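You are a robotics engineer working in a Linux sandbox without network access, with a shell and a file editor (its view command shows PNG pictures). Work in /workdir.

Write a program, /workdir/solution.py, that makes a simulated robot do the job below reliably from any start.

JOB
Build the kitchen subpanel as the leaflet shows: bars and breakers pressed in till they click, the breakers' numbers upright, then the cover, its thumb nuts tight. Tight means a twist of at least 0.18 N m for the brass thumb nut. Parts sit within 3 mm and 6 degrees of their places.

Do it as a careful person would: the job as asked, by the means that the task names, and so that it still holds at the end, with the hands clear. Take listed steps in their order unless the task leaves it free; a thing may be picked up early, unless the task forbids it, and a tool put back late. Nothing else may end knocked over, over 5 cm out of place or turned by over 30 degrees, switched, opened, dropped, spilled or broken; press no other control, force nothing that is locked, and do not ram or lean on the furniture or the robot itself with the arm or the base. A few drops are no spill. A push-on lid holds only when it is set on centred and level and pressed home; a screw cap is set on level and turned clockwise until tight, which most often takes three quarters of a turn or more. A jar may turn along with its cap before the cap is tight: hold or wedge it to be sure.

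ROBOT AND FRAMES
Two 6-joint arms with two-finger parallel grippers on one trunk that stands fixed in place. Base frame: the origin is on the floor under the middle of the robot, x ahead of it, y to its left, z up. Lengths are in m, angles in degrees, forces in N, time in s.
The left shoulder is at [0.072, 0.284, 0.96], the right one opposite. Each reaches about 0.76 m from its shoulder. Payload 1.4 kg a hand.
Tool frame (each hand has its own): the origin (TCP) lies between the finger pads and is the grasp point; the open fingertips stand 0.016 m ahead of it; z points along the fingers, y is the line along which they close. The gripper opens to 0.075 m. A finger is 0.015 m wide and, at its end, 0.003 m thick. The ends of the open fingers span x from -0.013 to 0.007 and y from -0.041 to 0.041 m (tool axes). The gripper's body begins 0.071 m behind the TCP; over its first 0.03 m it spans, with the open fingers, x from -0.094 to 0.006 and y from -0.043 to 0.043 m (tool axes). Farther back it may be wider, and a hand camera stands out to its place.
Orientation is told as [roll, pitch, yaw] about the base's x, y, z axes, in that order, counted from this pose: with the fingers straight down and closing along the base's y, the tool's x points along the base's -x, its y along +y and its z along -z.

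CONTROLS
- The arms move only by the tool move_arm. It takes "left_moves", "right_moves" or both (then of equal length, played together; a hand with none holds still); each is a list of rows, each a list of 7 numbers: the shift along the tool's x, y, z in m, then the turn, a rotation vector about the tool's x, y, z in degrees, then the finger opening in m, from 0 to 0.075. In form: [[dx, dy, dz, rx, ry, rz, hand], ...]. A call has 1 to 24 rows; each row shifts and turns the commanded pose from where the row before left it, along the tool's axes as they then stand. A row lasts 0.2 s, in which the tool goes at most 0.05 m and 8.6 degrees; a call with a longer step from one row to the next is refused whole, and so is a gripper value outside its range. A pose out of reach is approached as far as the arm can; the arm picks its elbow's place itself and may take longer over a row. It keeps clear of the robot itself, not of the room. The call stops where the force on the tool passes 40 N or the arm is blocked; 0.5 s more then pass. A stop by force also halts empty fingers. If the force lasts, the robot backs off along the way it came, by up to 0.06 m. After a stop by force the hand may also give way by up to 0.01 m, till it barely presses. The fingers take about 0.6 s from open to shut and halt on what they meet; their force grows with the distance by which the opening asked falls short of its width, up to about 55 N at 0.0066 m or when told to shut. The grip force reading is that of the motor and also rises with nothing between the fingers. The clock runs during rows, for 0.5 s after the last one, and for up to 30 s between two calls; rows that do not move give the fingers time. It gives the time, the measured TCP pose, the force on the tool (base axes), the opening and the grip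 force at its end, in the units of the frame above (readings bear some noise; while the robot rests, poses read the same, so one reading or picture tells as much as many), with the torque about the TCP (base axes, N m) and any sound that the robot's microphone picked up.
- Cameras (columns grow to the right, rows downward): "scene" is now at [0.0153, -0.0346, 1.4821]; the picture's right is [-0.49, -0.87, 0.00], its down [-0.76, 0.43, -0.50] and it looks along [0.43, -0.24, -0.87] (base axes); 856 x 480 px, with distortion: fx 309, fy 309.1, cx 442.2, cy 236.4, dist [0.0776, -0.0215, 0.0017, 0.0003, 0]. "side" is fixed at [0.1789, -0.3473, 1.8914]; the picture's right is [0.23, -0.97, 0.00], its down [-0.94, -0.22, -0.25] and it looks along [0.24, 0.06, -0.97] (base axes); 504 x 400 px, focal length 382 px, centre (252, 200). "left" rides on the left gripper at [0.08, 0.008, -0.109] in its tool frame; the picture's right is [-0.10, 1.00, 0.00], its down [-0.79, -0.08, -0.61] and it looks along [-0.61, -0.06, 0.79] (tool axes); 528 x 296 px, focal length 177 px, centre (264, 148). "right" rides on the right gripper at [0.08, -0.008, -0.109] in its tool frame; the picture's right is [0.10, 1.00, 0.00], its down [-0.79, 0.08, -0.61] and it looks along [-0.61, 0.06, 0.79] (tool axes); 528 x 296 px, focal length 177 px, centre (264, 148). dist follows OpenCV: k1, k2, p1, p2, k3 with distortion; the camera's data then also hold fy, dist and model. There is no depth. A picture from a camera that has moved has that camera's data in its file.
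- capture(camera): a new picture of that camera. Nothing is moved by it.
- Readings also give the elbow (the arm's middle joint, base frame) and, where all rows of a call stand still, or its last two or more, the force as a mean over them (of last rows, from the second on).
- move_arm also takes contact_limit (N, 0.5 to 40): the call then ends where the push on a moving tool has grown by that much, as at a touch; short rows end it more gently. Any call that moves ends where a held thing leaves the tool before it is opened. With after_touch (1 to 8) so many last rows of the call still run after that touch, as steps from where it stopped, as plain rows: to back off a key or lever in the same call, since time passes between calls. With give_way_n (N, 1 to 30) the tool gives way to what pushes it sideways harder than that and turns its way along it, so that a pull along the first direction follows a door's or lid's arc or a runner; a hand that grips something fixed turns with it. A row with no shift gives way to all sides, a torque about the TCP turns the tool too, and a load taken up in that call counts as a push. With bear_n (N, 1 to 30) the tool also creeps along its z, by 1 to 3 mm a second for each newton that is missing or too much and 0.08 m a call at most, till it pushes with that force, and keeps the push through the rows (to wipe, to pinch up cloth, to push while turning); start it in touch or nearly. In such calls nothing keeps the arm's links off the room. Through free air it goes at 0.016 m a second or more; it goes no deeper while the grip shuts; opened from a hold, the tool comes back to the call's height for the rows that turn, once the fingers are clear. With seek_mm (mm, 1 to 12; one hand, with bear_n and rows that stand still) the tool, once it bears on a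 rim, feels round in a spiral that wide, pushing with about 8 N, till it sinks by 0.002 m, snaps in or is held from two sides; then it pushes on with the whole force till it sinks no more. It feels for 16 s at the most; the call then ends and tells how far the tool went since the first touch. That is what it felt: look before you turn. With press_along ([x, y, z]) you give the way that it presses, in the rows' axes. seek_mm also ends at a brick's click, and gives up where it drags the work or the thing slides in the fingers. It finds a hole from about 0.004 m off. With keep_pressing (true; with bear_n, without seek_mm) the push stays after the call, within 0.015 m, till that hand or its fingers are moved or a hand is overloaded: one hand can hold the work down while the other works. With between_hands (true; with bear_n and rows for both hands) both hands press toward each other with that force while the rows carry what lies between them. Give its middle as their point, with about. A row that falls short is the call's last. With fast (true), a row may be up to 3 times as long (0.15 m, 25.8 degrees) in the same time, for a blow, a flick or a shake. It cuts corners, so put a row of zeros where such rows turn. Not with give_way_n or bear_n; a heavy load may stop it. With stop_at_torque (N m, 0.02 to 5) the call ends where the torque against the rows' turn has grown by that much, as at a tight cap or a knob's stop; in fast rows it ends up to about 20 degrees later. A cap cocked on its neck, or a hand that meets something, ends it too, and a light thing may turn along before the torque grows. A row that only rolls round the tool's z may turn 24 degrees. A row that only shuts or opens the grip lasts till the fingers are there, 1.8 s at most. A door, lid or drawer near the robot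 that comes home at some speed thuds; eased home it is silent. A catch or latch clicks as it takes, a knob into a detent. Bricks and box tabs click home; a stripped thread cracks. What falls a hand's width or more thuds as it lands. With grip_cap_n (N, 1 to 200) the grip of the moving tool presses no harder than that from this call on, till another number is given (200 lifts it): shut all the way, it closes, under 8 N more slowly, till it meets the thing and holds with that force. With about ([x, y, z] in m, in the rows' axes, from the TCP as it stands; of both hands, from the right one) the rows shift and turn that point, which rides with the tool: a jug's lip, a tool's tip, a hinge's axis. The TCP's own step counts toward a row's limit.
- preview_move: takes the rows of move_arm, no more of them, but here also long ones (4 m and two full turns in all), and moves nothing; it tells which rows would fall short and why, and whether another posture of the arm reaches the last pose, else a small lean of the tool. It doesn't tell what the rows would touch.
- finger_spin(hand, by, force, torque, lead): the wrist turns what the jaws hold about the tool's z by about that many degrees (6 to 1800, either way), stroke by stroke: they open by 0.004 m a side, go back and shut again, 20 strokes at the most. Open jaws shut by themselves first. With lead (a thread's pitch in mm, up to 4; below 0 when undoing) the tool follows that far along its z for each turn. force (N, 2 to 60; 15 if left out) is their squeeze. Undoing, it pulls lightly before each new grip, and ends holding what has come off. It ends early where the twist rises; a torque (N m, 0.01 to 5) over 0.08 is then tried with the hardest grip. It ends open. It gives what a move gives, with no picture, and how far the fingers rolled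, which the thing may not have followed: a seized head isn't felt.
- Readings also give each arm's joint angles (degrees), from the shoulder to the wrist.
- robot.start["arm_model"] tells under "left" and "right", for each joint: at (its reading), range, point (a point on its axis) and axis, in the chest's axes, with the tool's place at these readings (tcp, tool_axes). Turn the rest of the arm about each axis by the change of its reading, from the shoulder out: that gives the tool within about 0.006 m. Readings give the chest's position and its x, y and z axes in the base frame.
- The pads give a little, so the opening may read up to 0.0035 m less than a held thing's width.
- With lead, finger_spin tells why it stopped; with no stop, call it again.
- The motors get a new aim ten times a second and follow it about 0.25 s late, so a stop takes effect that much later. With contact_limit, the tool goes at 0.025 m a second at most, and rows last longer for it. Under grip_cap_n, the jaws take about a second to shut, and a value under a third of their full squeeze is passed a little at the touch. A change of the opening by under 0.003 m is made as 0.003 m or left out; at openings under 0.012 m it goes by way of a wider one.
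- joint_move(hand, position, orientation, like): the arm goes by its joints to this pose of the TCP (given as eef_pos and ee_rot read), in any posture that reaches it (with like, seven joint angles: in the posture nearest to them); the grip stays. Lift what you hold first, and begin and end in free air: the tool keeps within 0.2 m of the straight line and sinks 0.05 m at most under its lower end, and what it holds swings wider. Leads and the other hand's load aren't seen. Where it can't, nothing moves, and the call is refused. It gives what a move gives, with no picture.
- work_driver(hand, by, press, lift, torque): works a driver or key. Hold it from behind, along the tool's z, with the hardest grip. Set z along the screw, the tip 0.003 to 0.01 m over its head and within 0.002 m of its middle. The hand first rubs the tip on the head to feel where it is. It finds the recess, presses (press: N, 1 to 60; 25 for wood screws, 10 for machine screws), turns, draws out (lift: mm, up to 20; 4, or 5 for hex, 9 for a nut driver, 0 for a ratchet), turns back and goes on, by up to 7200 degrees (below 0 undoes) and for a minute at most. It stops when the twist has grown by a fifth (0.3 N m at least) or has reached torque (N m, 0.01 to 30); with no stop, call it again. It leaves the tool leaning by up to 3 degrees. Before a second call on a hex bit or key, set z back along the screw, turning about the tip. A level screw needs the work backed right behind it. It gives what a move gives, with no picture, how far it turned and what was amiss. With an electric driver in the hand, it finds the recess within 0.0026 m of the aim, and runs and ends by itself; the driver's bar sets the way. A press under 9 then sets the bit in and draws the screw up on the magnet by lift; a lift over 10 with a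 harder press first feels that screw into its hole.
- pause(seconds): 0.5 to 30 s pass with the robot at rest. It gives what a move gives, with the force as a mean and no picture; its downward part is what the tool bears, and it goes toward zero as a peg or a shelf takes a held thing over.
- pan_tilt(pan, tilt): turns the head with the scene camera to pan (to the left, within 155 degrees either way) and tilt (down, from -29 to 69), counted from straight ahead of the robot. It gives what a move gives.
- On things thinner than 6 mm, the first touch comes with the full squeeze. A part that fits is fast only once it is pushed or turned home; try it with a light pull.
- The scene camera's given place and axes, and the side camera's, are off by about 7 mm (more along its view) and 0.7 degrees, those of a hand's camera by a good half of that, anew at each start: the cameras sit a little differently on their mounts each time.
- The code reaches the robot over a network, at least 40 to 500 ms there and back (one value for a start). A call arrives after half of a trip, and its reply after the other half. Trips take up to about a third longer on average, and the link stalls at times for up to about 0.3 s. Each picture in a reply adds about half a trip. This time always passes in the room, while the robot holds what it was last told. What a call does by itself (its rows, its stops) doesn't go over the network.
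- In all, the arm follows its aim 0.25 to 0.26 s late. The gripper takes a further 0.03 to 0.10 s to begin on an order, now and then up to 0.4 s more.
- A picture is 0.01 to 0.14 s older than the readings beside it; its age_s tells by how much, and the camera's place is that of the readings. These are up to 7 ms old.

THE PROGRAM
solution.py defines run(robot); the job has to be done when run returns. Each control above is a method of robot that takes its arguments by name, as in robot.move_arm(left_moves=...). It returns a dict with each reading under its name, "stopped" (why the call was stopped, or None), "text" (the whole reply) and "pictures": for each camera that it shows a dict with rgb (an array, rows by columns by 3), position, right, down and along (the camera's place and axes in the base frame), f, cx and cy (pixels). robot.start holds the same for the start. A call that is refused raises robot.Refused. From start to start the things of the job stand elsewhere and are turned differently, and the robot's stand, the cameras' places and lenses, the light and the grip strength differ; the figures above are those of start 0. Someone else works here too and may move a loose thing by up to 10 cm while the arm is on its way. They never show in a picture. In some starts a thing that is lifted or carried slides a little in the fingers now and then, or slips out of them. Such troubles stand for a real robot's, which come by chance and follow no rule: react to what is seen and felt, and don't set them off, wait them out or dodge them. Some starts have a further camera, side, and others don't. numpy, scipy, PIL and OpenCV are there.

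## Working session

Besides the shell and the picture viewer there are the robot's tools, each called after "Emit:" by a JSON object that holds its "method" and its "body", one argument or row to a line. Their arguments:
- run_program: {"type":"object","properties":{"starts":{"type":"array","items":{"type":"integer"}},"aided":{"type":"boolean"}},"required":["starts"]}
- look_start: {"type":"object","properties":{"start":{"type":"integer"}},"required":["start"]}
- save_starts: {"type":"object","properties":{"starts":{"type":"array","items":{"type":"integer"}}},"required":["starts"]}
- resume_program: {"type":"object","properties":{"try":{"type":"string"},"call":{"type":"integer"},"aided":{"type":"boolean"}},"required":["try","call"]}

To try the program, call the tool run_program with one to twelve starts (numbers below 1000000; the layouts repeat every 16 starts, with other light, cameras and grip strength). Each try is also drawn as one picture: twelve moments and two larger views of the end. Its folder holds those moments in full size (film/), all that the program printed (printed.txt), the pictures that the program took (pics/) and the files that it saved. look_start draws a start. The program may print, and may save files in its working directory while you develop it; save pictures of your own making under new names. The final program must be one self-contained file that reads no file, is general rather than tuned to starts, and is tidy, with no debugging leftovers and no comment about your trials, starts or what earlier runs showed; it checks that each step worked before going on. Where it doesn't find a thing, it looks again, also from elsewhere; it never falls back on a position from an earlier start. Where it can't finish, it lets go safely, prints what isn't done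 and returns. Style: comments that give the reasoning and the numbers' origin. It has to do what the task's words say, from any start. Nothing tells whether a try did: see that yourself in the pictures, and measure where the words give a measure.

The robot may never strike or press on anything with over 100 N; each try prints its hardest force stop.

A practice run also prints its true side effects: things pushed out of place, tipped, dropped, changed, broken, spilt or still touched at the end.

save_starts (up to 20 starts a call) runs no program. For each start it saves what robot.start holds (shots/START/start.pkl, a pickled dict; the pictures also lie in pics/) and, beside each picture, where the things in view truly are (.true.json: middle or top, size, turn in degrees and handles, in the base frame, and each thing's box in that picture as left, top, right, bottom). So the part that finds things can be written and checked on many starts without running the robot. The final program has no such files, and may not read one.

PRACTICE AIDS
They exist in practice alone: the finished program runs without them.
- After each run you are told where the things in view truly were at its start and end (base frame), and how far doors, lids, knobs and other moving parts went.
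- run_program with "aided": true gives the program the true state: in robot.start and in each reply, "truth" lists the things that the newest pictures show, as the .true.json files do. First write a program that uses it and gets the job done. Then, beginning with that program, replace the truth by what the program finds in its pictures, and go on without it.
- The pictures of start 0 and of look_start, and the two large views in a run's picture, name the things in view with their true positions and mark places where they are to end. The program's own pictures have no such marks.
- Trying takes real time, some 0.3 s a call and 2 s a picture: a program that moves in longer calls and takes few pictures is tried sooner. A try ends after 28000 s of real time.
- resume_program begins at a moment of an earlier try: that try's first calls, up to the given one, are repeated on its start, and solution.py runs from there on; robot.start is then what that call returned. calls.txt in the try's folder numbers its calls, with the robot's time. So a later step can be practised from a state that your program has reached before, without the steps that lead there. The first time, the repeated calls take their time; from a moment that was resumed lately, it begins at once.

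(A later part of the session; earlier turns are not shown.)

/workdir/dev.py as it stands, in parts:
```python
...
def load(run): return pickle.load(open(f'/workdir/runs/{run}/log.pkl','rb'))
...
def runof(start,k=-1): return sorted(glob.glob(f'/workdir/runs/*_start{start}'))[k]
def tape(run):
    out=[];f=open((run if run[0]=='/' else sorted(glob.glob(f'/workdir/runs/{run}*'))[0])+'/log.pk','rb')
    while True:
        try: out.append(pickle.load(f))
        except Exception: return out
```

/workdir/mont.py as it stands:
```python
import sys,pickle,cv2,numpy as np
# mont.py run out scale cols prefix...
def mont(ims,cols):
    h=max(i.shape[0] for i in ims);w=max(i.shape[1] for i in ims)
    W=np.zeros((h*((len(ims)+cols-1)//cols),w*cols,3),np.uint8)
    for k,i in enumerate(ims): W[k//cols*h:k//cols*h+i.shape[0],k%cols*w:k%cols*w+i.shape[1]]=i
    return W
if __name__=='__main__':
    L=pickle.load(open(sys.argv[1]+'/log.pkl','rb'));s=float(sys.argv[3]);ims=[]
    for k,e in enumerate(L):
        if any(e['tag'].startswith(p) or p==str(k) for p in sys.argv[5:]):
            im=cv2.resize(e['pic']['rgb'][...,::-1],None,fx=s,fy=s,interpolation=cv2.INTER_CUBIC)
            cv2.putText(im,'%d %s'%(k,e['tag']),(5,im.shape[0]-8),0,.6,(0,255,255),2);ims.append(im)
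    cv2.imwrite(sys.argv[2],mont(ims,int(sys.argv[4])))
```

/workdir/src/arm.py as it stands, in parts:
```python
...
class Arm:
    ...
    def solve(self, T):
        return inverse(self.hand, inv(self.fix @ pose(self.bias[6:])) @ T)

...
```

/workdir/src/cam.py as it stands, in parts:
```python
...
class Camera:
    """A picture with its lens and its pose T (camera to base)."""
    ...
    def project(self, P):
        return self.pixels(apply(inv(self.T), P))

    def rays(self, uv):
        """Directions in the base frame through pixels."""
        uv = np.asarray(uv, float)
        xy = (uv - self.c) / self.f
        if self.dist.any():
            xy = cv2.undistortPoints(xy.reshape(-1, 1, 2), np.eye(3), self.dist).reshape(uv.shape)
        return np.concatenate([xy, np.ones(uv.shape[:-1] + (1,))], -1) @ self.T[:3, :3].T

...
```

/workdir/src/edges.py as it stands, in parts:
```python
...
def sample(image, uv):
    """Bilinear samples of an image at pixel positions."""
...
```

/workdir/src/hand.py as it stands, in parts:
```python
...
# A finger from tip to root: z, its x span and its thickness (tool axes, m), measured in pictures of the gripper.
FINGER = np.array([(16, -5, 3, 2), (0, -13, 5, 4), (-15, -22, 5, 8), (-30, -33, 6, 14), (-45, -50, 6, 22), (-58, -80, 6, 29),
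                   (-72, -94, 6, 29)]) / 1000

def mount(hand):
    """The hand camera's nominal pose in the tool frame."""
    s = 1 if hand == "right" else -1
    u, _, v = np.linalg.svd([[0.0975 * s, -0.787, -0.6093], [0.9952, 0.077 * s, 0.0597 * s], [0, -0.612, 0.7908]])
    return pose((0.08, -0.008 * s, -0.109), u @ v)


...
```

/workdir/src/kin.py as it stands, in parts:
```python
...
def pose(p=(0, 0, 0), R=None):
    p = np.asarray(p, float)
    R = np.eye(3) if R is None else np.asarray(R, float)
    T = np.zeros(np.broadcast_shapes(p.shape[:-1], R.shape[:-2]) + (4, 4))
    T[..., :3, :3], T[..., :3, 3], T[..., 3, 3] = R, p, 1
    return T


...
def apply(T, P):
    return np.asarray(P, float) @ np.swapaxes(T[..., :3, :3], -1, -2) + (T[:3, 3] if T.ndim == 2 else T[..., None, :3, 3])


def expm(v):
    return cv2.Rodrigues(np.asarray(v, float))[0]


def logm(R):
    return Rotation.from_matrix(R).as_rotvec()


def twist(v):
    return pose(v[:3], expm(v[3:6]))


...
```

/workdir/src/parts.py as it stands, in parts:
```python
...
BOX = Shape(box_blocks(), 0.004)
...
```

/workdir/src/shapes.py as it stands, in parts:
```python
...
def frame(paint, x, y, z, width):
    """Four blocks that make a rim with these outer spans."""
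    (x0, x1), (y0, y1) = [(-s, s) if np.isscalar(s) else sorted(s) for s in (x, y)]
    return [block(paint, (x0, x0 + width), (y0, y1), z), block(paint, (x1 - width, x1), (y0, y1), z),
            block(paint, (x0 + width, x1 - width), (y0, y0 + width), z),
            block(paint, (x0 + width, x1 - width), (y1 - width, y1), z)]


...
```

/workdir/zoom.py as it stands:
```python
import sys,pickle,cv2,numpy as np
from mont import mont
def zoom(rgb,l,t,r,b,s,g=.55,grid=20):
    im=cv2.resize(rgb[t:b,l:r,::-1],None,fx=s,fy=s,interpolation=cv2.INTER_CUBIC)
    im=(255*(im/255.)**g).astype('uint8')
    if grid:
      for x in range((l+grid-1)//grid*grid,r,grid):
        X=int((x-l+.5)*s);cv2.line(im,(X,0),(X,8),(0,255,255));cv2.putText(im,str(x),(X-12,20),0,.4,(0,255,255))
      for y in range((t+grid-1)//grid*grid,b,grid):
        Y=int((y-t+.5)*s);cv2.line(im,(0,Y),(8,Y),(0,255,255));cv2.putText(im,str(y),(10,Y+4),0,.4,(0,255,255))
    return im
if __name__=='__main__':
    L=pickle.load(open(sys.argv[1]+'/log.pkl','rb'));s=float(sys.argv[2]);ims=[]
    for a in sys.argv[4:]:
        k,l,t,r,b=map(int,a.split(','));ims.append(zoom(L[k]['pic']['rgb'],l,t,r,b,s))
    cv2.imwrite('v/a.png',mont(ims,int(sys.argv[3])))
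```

View /workdir/v/a.png

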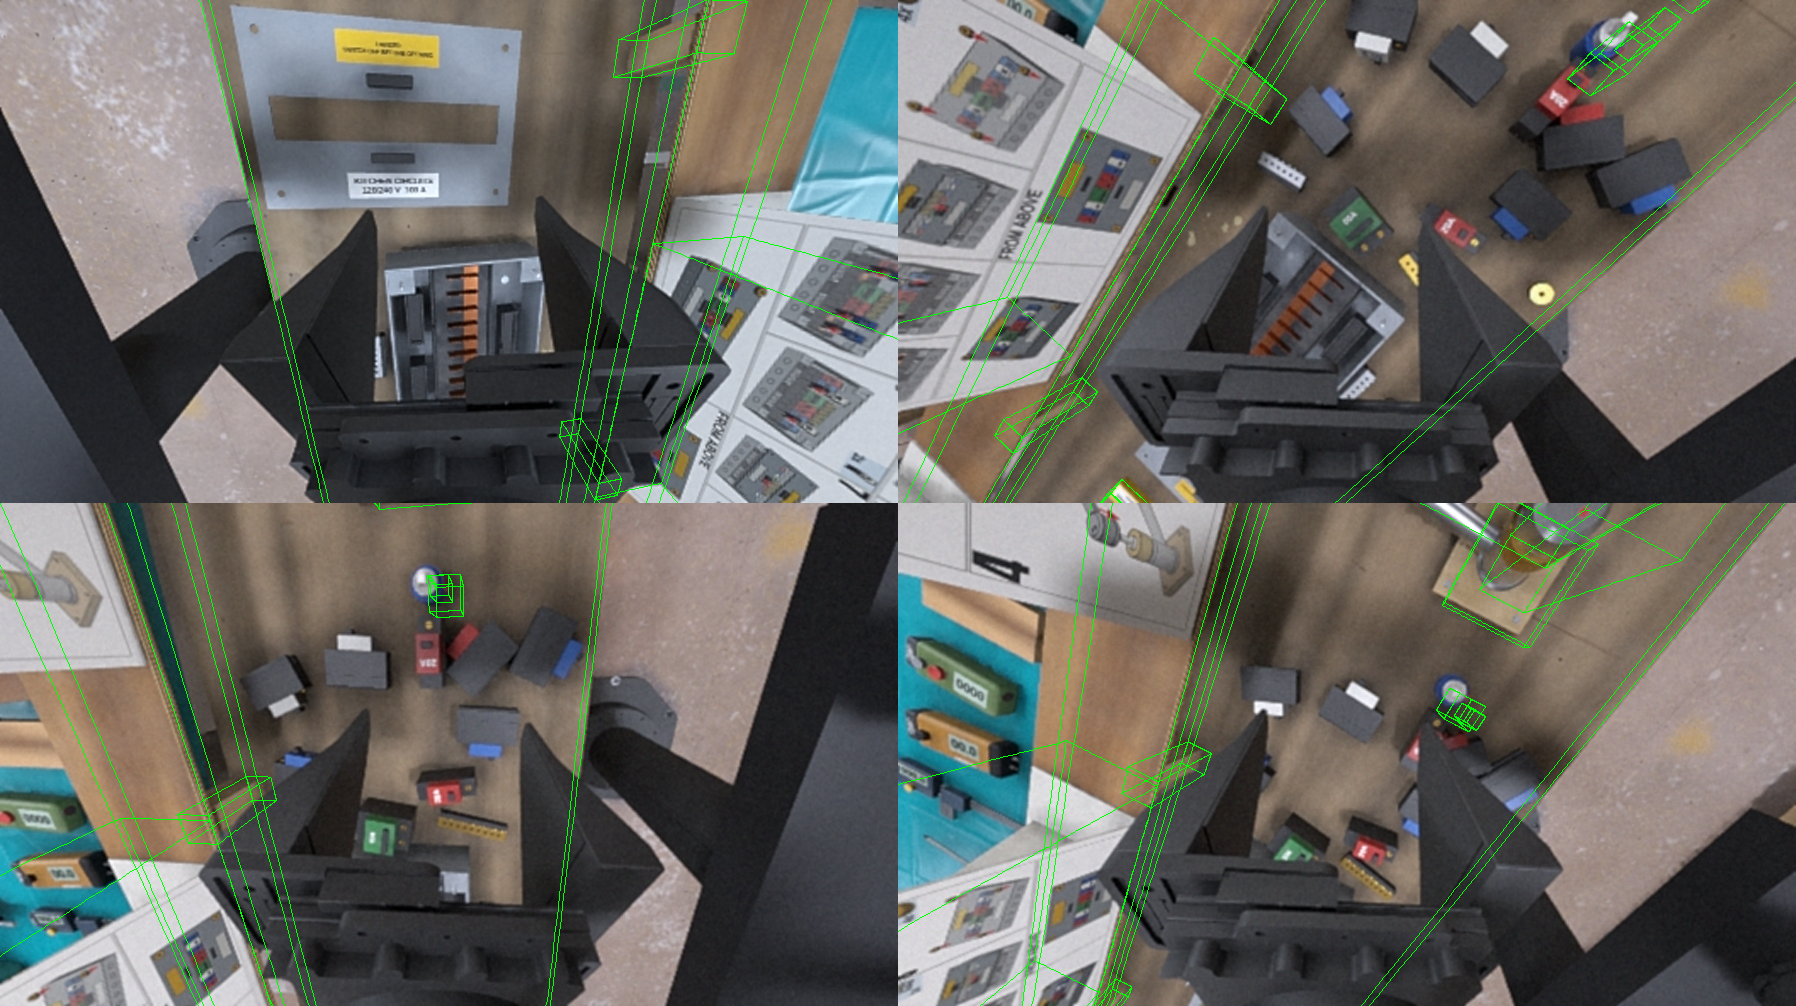

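```bash
cd /workdir && cat > t1.py <<'E'
from dev import *
from zoom import zoom
ims=[];C=[]
for s in (0,9):
    L=tape(runof(s));B=[e for e in L if e['call']=='box'][0]['T'];c=Camera([e for e in L if e.get('cam')=='scene'][0]['pic'])
    f=Fit(c,[(BOX,B)],[0],[],np.diag([.003]*3+[.006]*3),.73);c.T=inv(B)@c.T;C.append(c)
    u=c.project(np.array([.02,-.6,.14])).astype(int);l,t=u[0]-110,max(0,u[1]-90);ims.append(zoom(c.rgb,l,t,l+200,t+190,4.5,.8))
pickle.dump(C,open('tri.pkl','wb'));cv2.imwrite('v/a.png',mont(ims,2))
E
python t1.py
```

```text
(no output)
```

View /workdir/v/a.png

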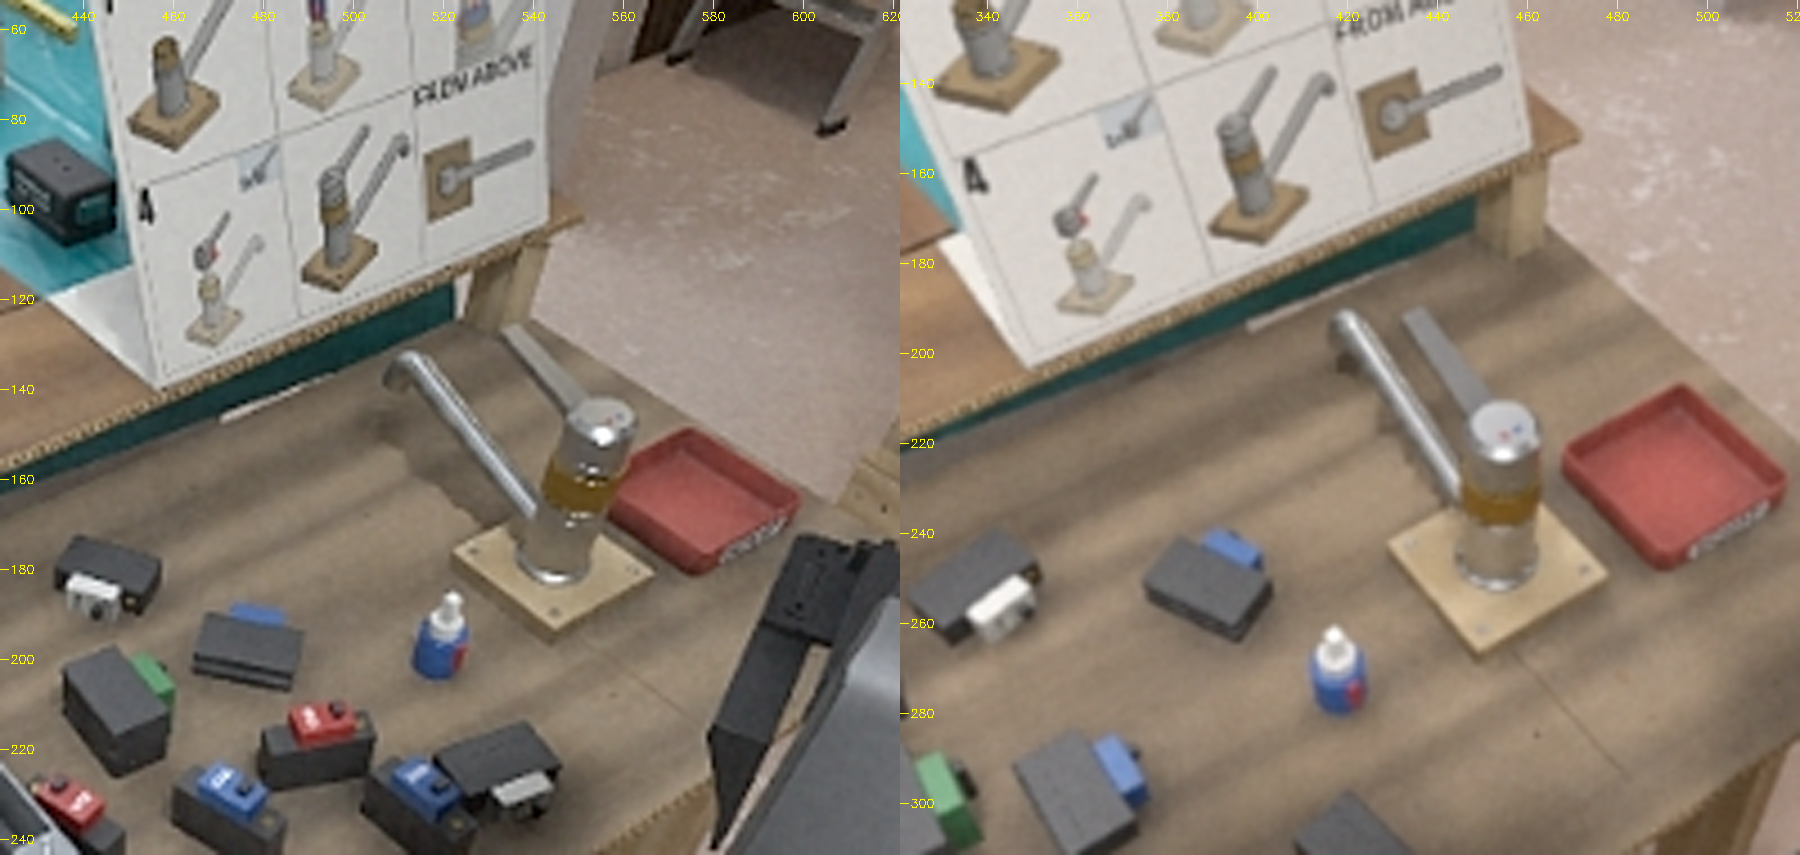

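```bash
cd /workdir && cat > t1.py <<'E'
from dev import *
C=pickle.load(open('tri.pkl','rb'));O=[]
for c in C:
    u=c.project(np.array([.02,-.6,.14])).astype(int);O.append((u[0]-110,max(0,u[1]-90)))
for n,a,b in [('bottle tip',(453,597),(1334,631)),('bottle foot',(437,662),(1339,695)),('tap top',(603,417),(1503,425)),('spout',(408,358),(1345,318)),('lever',(510,328),(1414,312)),('base corner',(553,630),(1480,652)),('base2',(452,551),(1388,547)),('shelf',(583,217),(1581,135)),('leaf',(158,388),(1032,367)),('post',(516,335),(1530,257))]:
    A=np.zeros((3,3));g=np.zeros(3)
    for c,o,p,x0 in zip(C,O,(a,b),(0,900)):
        d=c.rays(np.array([[(p[0]-x0)/4.5-.5+o[0],p[1]/4.5-.5+o[1]]]))[0];d/=np.linalg.norm(d);M=np.eye(3)-np.outer(d,d);A+=M;g+=M@c.T[:3,3]
    print(n,(np.linalg.solve(A,g)*1e3).round())
E
python t1.py
```

```text
bottle tip [ -58. -500.   69.]
bottle foot [ -66. -494.   12.]
tap top [ -37. -640.  151.]
spout [ 147. -638.   99.]
lever [  60. -640.  170.]
base corner [ -93. -586.   16.]
base2 [  12. -582.   20.]
shelf [ 209. -899.  106.]
leaf [ 210. -433.  116.]
post [ 208. -853.    7.]
```

```bash
cd /workdir && cat > t1.py <<'E'
from dev import *
from zoom import zoom
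ims=[];out=[]
for s in range(13):
    L=tape(runof(s))
    for h in('left','right'):
        P=[e for e in L if e.get('cam')==h and e['tag']!='narrow']
        if len(P)<4: continue
        I=np.array([e['pic']['rgb'] for e in P]).astype(np.float32).mean(3);M=np.sort(I,0)[-2]
        N=[e for e in L if e.get('cam')==h and e['tag']=='narrow']
        out.append((s,h,M,P[0]['last'][h+'_gripper_width'],N[0]['pic']['rgb'] if N else None,N[0]['last'][h+'_gripper_width'] if N else 0,[e['pic']['rgb'] for e in P[:4]]))
        if s in(1,4): ims.append(zoom(np.dstack([M]*3).astype('uint8'),130,100,400,215,3.4,.8))
pickle.dump(out,open('fingers.pkl','wb'));cv2.imwrite('v/a.png',mont(ims,2));print([(o[3],o[5]) for o in out][:6])
E
python t1.py
```

```text
[(0.0749, 0), (0.0751, 0.0252), (0.0751, 0.0246), (0.0749, 0.0252), (0.0749, 0.025), (0.0749, 0.0243)]
```

View /workdir/v/a.png

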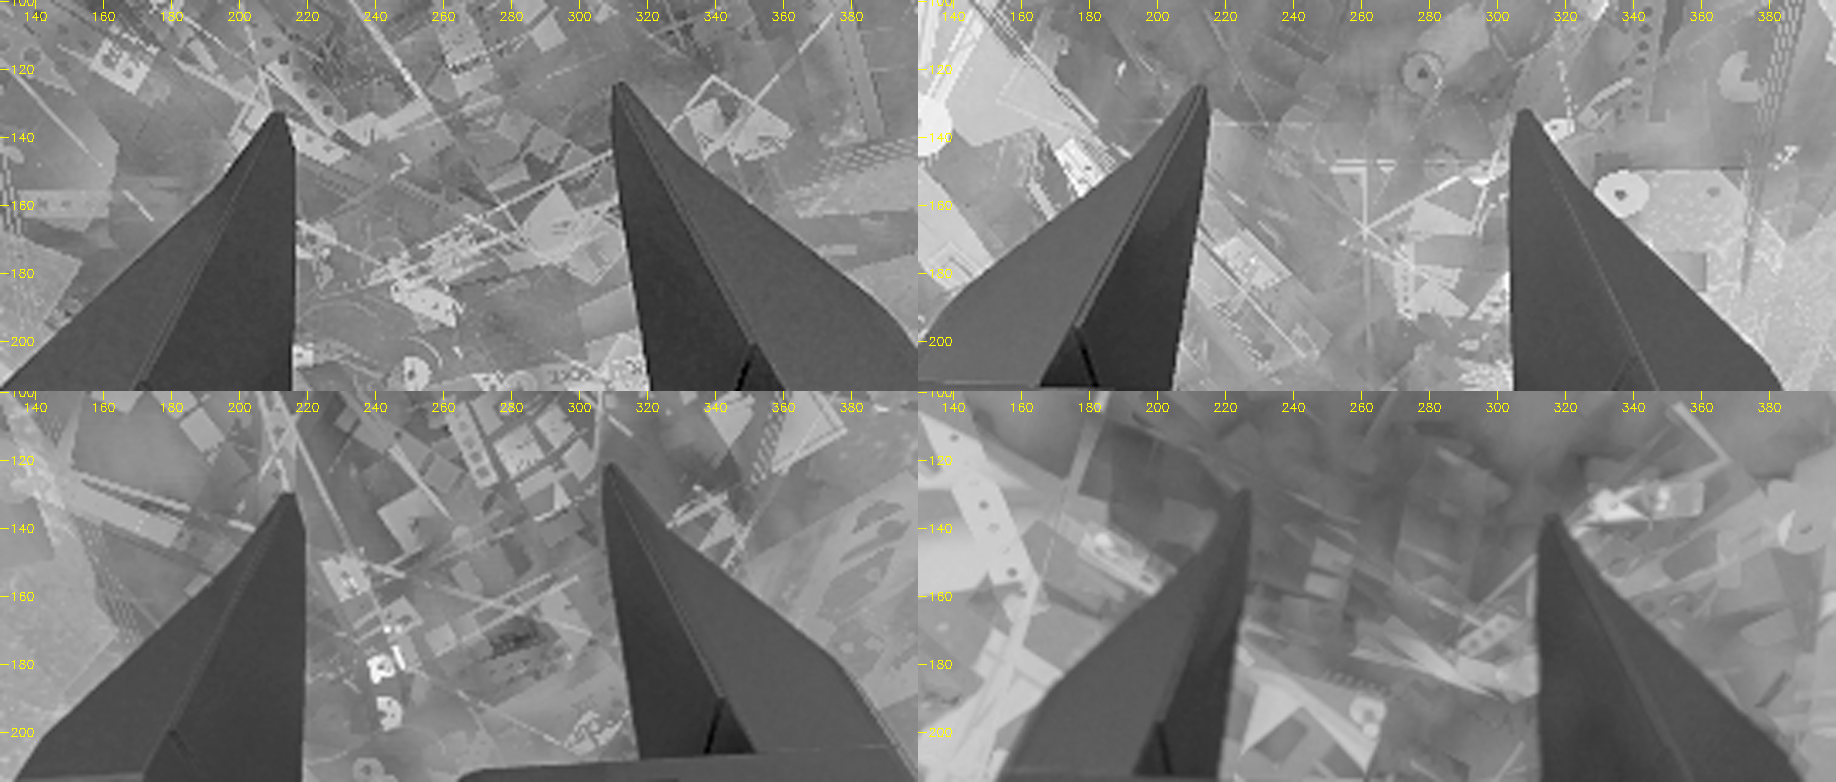

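```bash
cd /workdir && cat > t1.py <<'E'
from dev import *
from scipy.optimize import least_squares
D=pickle.load(open('fingers.pkl','rb'))
def outline(p,w):
    # inner edge (x,z) knots, outer edge (y,z) knots at x=p[-2]
    I=np.array([(p[0],0,p[1]),(p[2],0,6),(p[3],0,-15),(p[4],0,-35)])/1e3
    O=np.array([(p[-1],p[5],p[6]),(p[-1],p[7],5),(p[-1],p[8],-10),(p[-1],p[9],-25),(p[-1],p[10],-38)])/1e3
    K=np.r_[I[::-1],O];A=[];Bn=[]
    for a,b in zip(K,K[1:]):
        for f in (np.arange(6)+.5)/6: A.append(a+(b-a)*f);Bn.append(a+(b-a)*(f+.01))
    A,Bn=np.array(A)+(0,w/2,0),np.array(Bn)+(0,w/2,0)
    return np.r_[A,Bn*(1,-1,1)],np.r_[Bn,A*(1,-1,1)]
def proj(h,x,P):
    Q=apply(inv(pose(x[:3])@mount(h)@pose((0,0,0),expm(x[3:]))),P);return Q[...,:2]/Q[...,2:]*177+(263.5,147.5)
def geo(h,x,p,w):
    A,B=outline(p,w);u=proj(h,x,A);t=proj(h,x,B)-u;t/=np.linalg.norm(t,axis=1)[:,None];return u,t[:,::-1]*(1,-1)
p=np.array([-5,15,-12,-28,-48,2,16,4,7,12,18,4.])
V=[];X=[]
for s,h,M,w,N,wn,_ in D:
    im=cv2.GaussianBlur(np.log(M+20),(0,0),1.2);best=(-1e9,0)
    u0,n=geo(h,np.zeros(6),p,w);A,_=outline(p,w)
    g=np.stack(np.meshgrid(*[np.arange(-12,12.1,1.5)/1e3]*3),-1).reshape(-1,1,3);u=proj(h,np.zeros(6),A-g)
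    sc=np.tanh(3*(sample(im,u+1.5*n)-sample(im,u-1.5*n))).mean(1);X.append(np.r_[g[sc.argmax(),0],0,0,0])
    V.append([(h,np.log(M+20),w)]+([(h,np.log(N.astype('float32').mean(2)+20),wn)] if N is not None else []))
X=np.array(X)
for it in range(6):
    Ms=[]
    for k,vs in enumerate(V):
        for h,im,w in vs:
            u,n=geo(h,X[k],p,w);R=4 if it<2 else 2;s=np.arange(-R,R+.01,.25);li=np.exp(im)
            g=sample(li,u[:,None]+(s[:,None]+.7)*n[:,None])-sample(li,u[:,None]+(s[:,None]-.7)*n[:,None])
            g2=np.maximum(g-.5*g.max(1,keepdims=True),0);off=(g2*s).sum(1)/(g2.sum(1)+1e-9);Ms.append((k,h,w,u+off[:,None]*n,n,np.clip(g.max(1)/20,0,1)))
    def res(z):
        pp=z[:len(p)];XX=z[len(p):].reshape(-1,6)*1e-3
        return np.concatenate([((proj(h,XX[k],outline(pp,w)[0])-m)*n).sum(1)*c/.3 for k,h,w,m,n,c in Ms]+[(XX/([.004]*3+[.005]*3)).ravel(),[(pp[6]-16)*3]])
    r=least_squares(res,np.r_[p,X.ravel()*1e3],loss='soft_l1',max_nfev=5);p=r.x[:len(p)];X=r.x[len(p):].reshape(-1,6)*1e-3
    print(p.round(2),np.median(np.abs(r.fun))*.3)
print((X*[1e3,1e3,1e3,57.3,57.3,57.3]).round(1));print(X.mean(0),X.std(0))
ims=[]
for k in(2,9):
  for h,im,w in V[k]:
    o=cv2.resize(np.dstack([np.clip((np.exp(im)-20)*1.6,0,255)]*3).astype('uint8')[110:200,170:360],None,fx=5,fy=5,interpolation=cv2.INTER_CUBIC)
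    for u in geo(h,X[k],p,w)[0]: cv2.circle(o,tuple(((u-(170,110)+.5)*5).astype(int)),1,(0,255,0),-1)
    ims.append(o)
cv2.imwrite('v/a.png',mont(ims,2))
E
python t1.py
```

```text
[ -4.93  14.89 -14.19 -27.71 -45.5    1.65  17.09   4.09   6.8   11.71  17.94   4.03] 0.3836341923301419
[ -4.87  14.79 -14.63 -27.65 -44.4    1.32  17.27   4.4    6.63  12.4   17.84   4.16] 0.2929321122445795
[ -5.69  15.12 -15.37 -29.67 -39.17   1.13  18.49   4.34   6.74  12.51  18.14   4.47] 0.2048031330113865
[ -5.77  15.93 -15.78 -29.3  -41.48   1.18  19.44   4.49   6.94  12.91  18.49   4.62] 0.18571221333094234
[ -4.04  16.6  -14.4  -27.98 -40.09   1.23  20.43   4.66   7.19  13.34  18.85   6.41] 0.1700845533848801
[ -3.95  16.98 -14.66 -28.12 -40.52   1.27  20.83   4.69   7.28  13.49  18.95   6.45] 0.1701757363674295
[[-2.8  1.4  2.7 -0.2 -0.8  0. ]
 [-3.   1.2  8.4  0.1  0.   0.1]
 [ 1.8  1.5  2.3 -0.1  0.3  0.2]
 [ 0.4  2.6  2.5 -0.1 -0.2  0.1]
 [-5.4 -3.   4.7 -0.2  0.1 -0.3]
 [-2.9  5.8  2.6  0.1 -0.7  0.2]
 [ 2.6  3.2 -0.6  0.4 -0.   0. ]
 [-0.3  3.6  0.3 -0.1 -0.8  0.3]
 [ 7.2 -9.3 -1.2 -0.2  0.8 -0.2]
 [-2.4 -0.1 -2.4  0.1  0.   0.2]
 [-4.3 -0.3  3.7  0.   0.7 -0.6]
 [ 4.1  2.1 -0.1  0.1 -0.2  0.4]
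 [-0.2  0.9 -1.4  0.4  0.3 -0.2]
 [-7.4 -2.3  4.  -0.1 -0.3 -0.3]
 [-1.1 -0.3  0.9  0.   0.5 -0.1]
 [ 2.1 -3.9  0.7  0.5 -0.7 -0.1]
 [ 4.  -5.7 -3.7 -0.2  1.1 -0.7]
 [ 4.1  2.3 -3.6 -0.2 -0.2 -0.1]
 [ 4.6 -0.3 -4.8 -0.   0.2  0.1]
 [-0.4  1.9 -1.2  0.  -0.4  0.5]
 [-1.2 -0.5  5.2 -0.2 -0.1 -0.1]
 [-0.9  0.9  3.   0.1  0.4 -0.5]
 [ 1.9 -1.1 -2.9 -0.  -0.3  0.8]
 [ 0.   3.7  1.9 -0.1  0.4 -0. ]]
[ 0.      0.0002  0.0009  0.0001  0.0001 -0.0002] [0.0034 0.0032 0.0032 0.0033 0.0087 0.0057]
```

View /workdir/v/a.png

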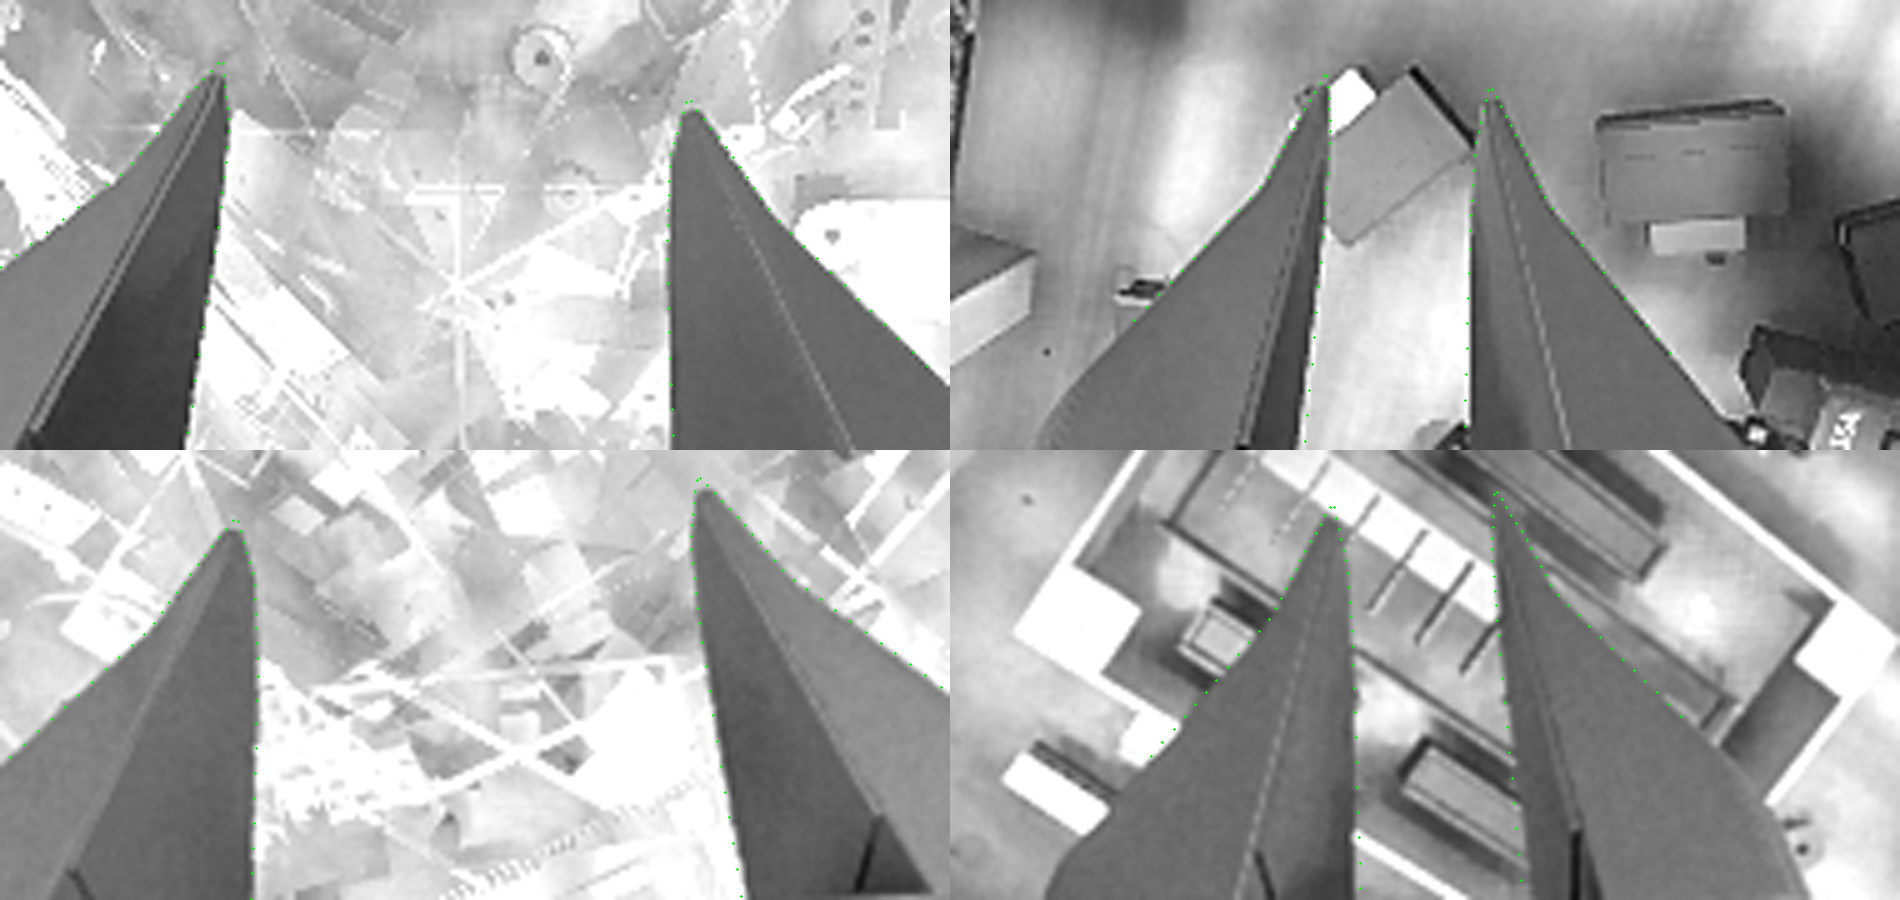

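```bash
cd /workdir && python - <<'E'
s=open('t1.py').read()
a=s.index("    # inner edge");b=s.index("    for a,b in zip(K")
s=s[:a]+"    K=np.c_[p.reshape(-1,2),Z]/1e3;A=[];Bn=[]\n"+s[b:]
s=s.replace("p=np.array([-5,15,-12,-28,-48,2,16,4,7,12,18,4.])","Z=[-25,-10,5,15,16,15.5,6,-8,-25];p=np.array([-34,0,-24,0,-15,0,-7,0,0,.7,4,2.5,5,4.3,5,7,5,13.]);p0=p.copy();sg=np.array([5,1]*2+[5,.3,4,.2,4,.5]+[3,2]*4)")
s=s.replace("[(pp[6]-16)*3]","(pp-p0)/sg*3").replace("[.005]*3)).ravel()","[.003]*3)).ravel()*2").replace("range(6):\n    Ms","range(7):\n    Ms").replace("print((X*[1e3,1e3,1e3,57.3,57.3,57.3]).round(1));","pickle.dump(X,open('mounts.pkl','wb'));")
s=s.replace("(np.arange(6)+.5)/6","(np.arange(5)+.5)/5").replace("print(p.round(2),","it>4 and print(p.round(1),")
open('t1.py','w').write(s)
E
python t1.py
```

```text
[-42.2   1.8 -28.7   0.8 -15.4   0.1  -5.8   0.    4.4   0.2   5.5   2.5   5.6   4.3   4.6   7.3   5.8  12.6] 0.1381017316763275
[-42.2   1.8 -28.7   0.8 -15.4   0.   -5.8   0.    4.4   0.2   5.5   2.5   5.6   4.3   4.6   7.3   5.8  12.6] 0.1393826722993375
[-0.0006  0.0002 -0.0006 -0.0001 -0.0001 -0.0002] [0.0035 0.0029 0.0032 0.001  0.0037 0.0042]
```

View /workdir/v/a.png

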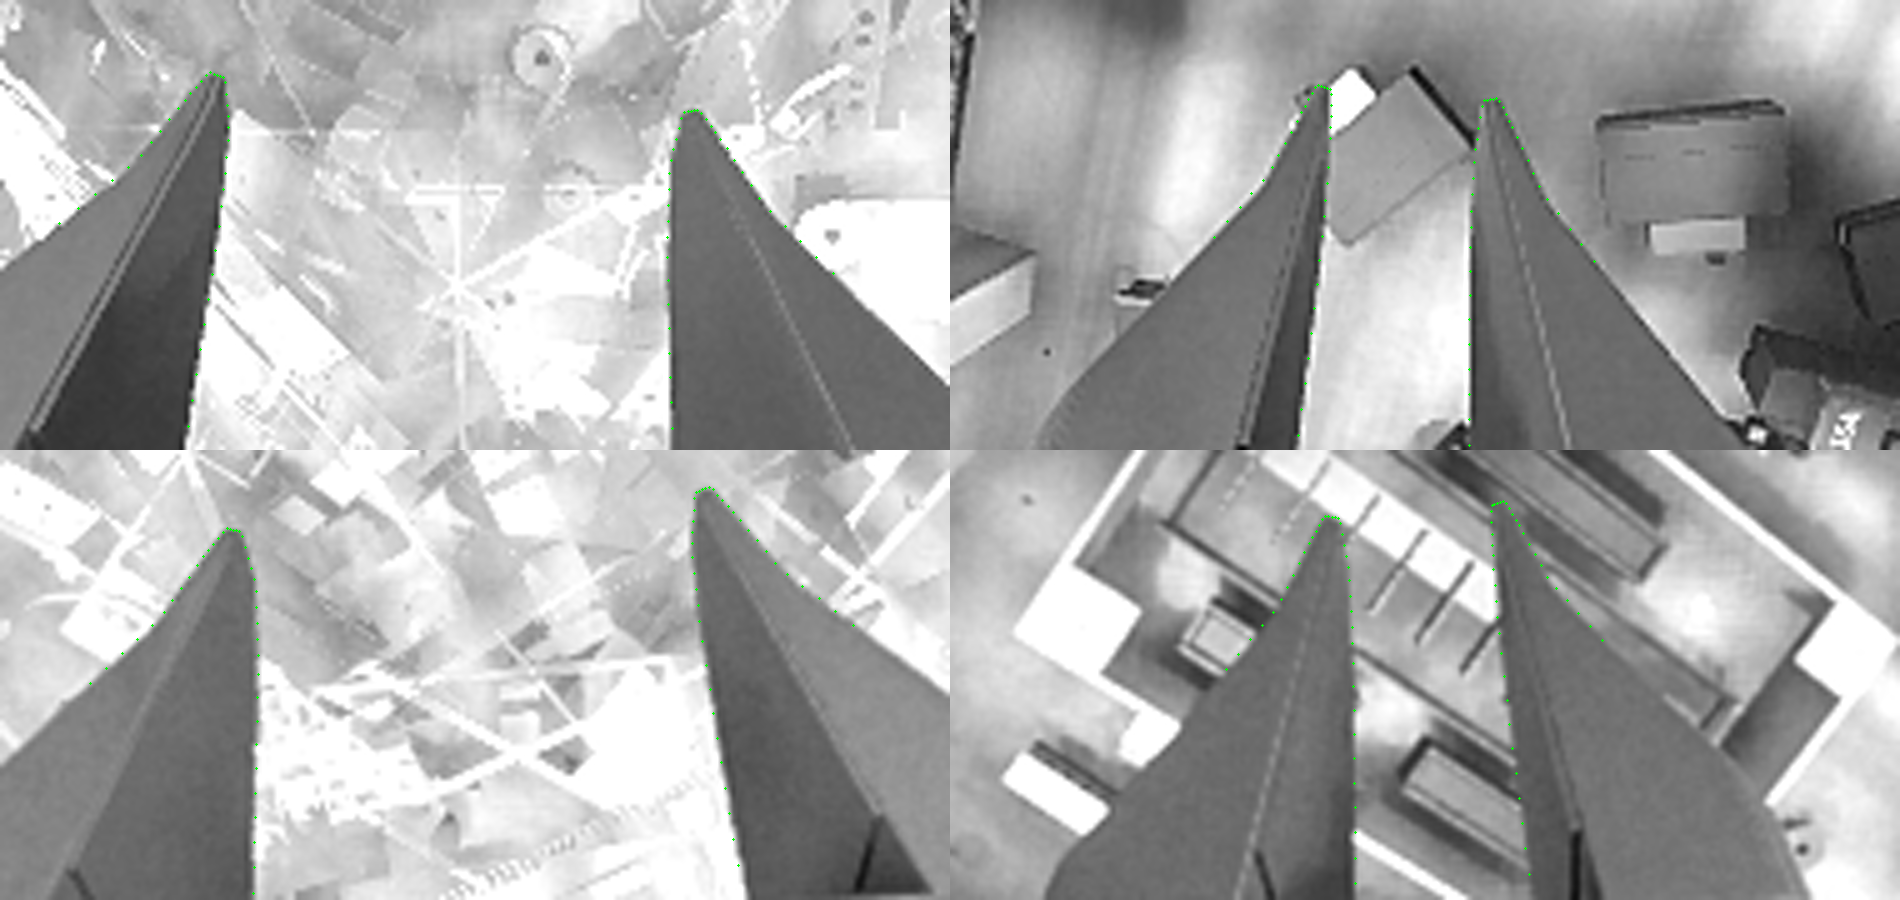

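```bash
cd /workdir && python - <<'E'
s=open('src/hand.py').read()
a=s.index("FINGER = ");b=s.index("def mount")
s=s[:a]+'''FINGER = np.array([(16, -6, 5.5, 2.6), (5, -15.5, 6, 4.4), (-10, -29, 6, 7.8), (-25, -42, 6, 12.8), (-45, -62, 6, 22),
                   (-58, -80, 6, 29), (-72, -94, 6, 29)]) / 1000
# A finger's outline as its own camera sees it: up the inner edge, over the tip, down the outer edge (x, y from the pad, z).
OUTLINE = np.array([(-42.2, 1.8, -25), (-28.7, 0.8, -10), (-15.4, 0, 5), (-5.8, 0, 15), (4.4, 0.2, 16), (5.5, 2.5, 15.5),
                    (5.6, 4.3, 6), (4.6, 7.3, -8), (5.8, 12.6, -25)]) / 1000


'''+s[b:]
s+='''

def true_mount(hand, cams, width):
    """The camera's true pose in the tool frame. The fingers are what stays put and dark over its pictures."""
    grey = np.sort([cam.rgb.mean(2, dtype=np.float32) for cam in cams], 0)[len(cams) // 2:].mean(0)
    along = np.array([np.linspace(a, b, 11) for a, b in zip(OUTLINE, OUTLINE[1:])]) + (0, width / 2, 0)
    P, ahead = along[:, 1::2].reshape(-1, 3), along[:, 2::2].reshape(-1, 3)
    P, tangent = np.r_[P, P * (1, -1, 1)], np.r_[ahead - P, (P - ahead) * (1, -1, 1)] * 0.01
    nominal, x, spread = mount(hand), np.zeros(6), np.array([0.004] * 3 + [0.003] * 3)

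    def pixels(points, x):
        return cams[0].pixels(apply(inv(nominal @ twist(x)), points))

    normal = (pixels(P + tangent, x) - pixels(P, x))[:, ::-1] * (1, -1)
    normal /= np.linalg.norm(normal, axis=1, keepdims=True)
    # First the best of all shifts up to 13 mm, on a blurred picture; then least squares on the sharp one.
    shifts = np.stack(np.meshgrid(*[np.arange(-9, 10) * 0.0015] * 3), -1).reshape(-1, 1, 3)
    uv, soft = cams[0].pixels(apply(inv(nominal), P) - shifts), cv2.GaussianBlur(np.log(grey + 20), (0, 0), 1.2)
    x[:3] = shifts[np.tanh(3 * (sample(soft, uv + 1.5 * normal) - sample(soft, uv - 1.5 * normal))).sum(1).argmax(), 0]
    for reach in (3, 2, 2, 2):
        uv, s = pixels(P, x), np.arange(-reach, reach + 0.1, 0.25)
        at = uv[:, None] + s[:, None] * normal[:, None]
        rise = sample(grey, at + 0.7 * normal[:, None]) - sample(grey, at - 0.7 * normal[:, None])
        top = np.maximum(rise - 0.5 * rise.max(1, keepdims=True), 0)
        miss = (top * s).sum(1) / (top.sum(1) + 1e-9)
        w = np.clip(rise.max(1) / 20, 0, 1) ** 2 / (0.5 ** 2 + miss ** 2)
        J = np.array([((pixels(P, x + 1e-5 * e) - uv) * normal).sum(1) / 1e-5 for e in np.eye(6)]).T
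        x += np.linalg.solve(J.T @ (J * w[:, None]) + np.diag(spread ** -2), J.T @ (w * miss) - x / spread ** 2)
    return nominal @ twist(x)
'''
open('src/hand.py','w').write(s)
E
cat > t2.py <<'E'
from dev import *
D=pickle.load(open('fingers.pkl','rb'));X=pickle.load(open('mounts.pkl','rb'));E=[]
for (s,h,M,w,N,wn,R),x in zip(D,X):
    cams=[Camera(dict(rgb=r,right=[1,0,0],down=[0,1,0],along=[0,0,1],position=[0,0,0],f=177,cx=264,cy=148)) for r in R]
    t=time.time();m=true_mount(h,cams,w);ref=pose(x[:3])@mount(h)@pose((0,0,0),expm(x[3:]));d=m@inv(ref)
    E.append(np.r_[apply(d,[0,0,.01])*1e3-(0,0,10),np.degrees(logm(d[:3,:3]))])
E=np.array(E);print(E.mean(0),E.std(0),np.abs(E).max(0),time.time()-t)
E
python t2.py
```

```text
[-0.0025  0.0048 -0.0202 -0.0078 -0.0044 -0.0028] [0.0959 0.0709 0.175  0.1365 0.0323 0.1543] [0.2527 0.1618 0.497  0.3473 0.0587 0.4519] 0.04203057289123535
```

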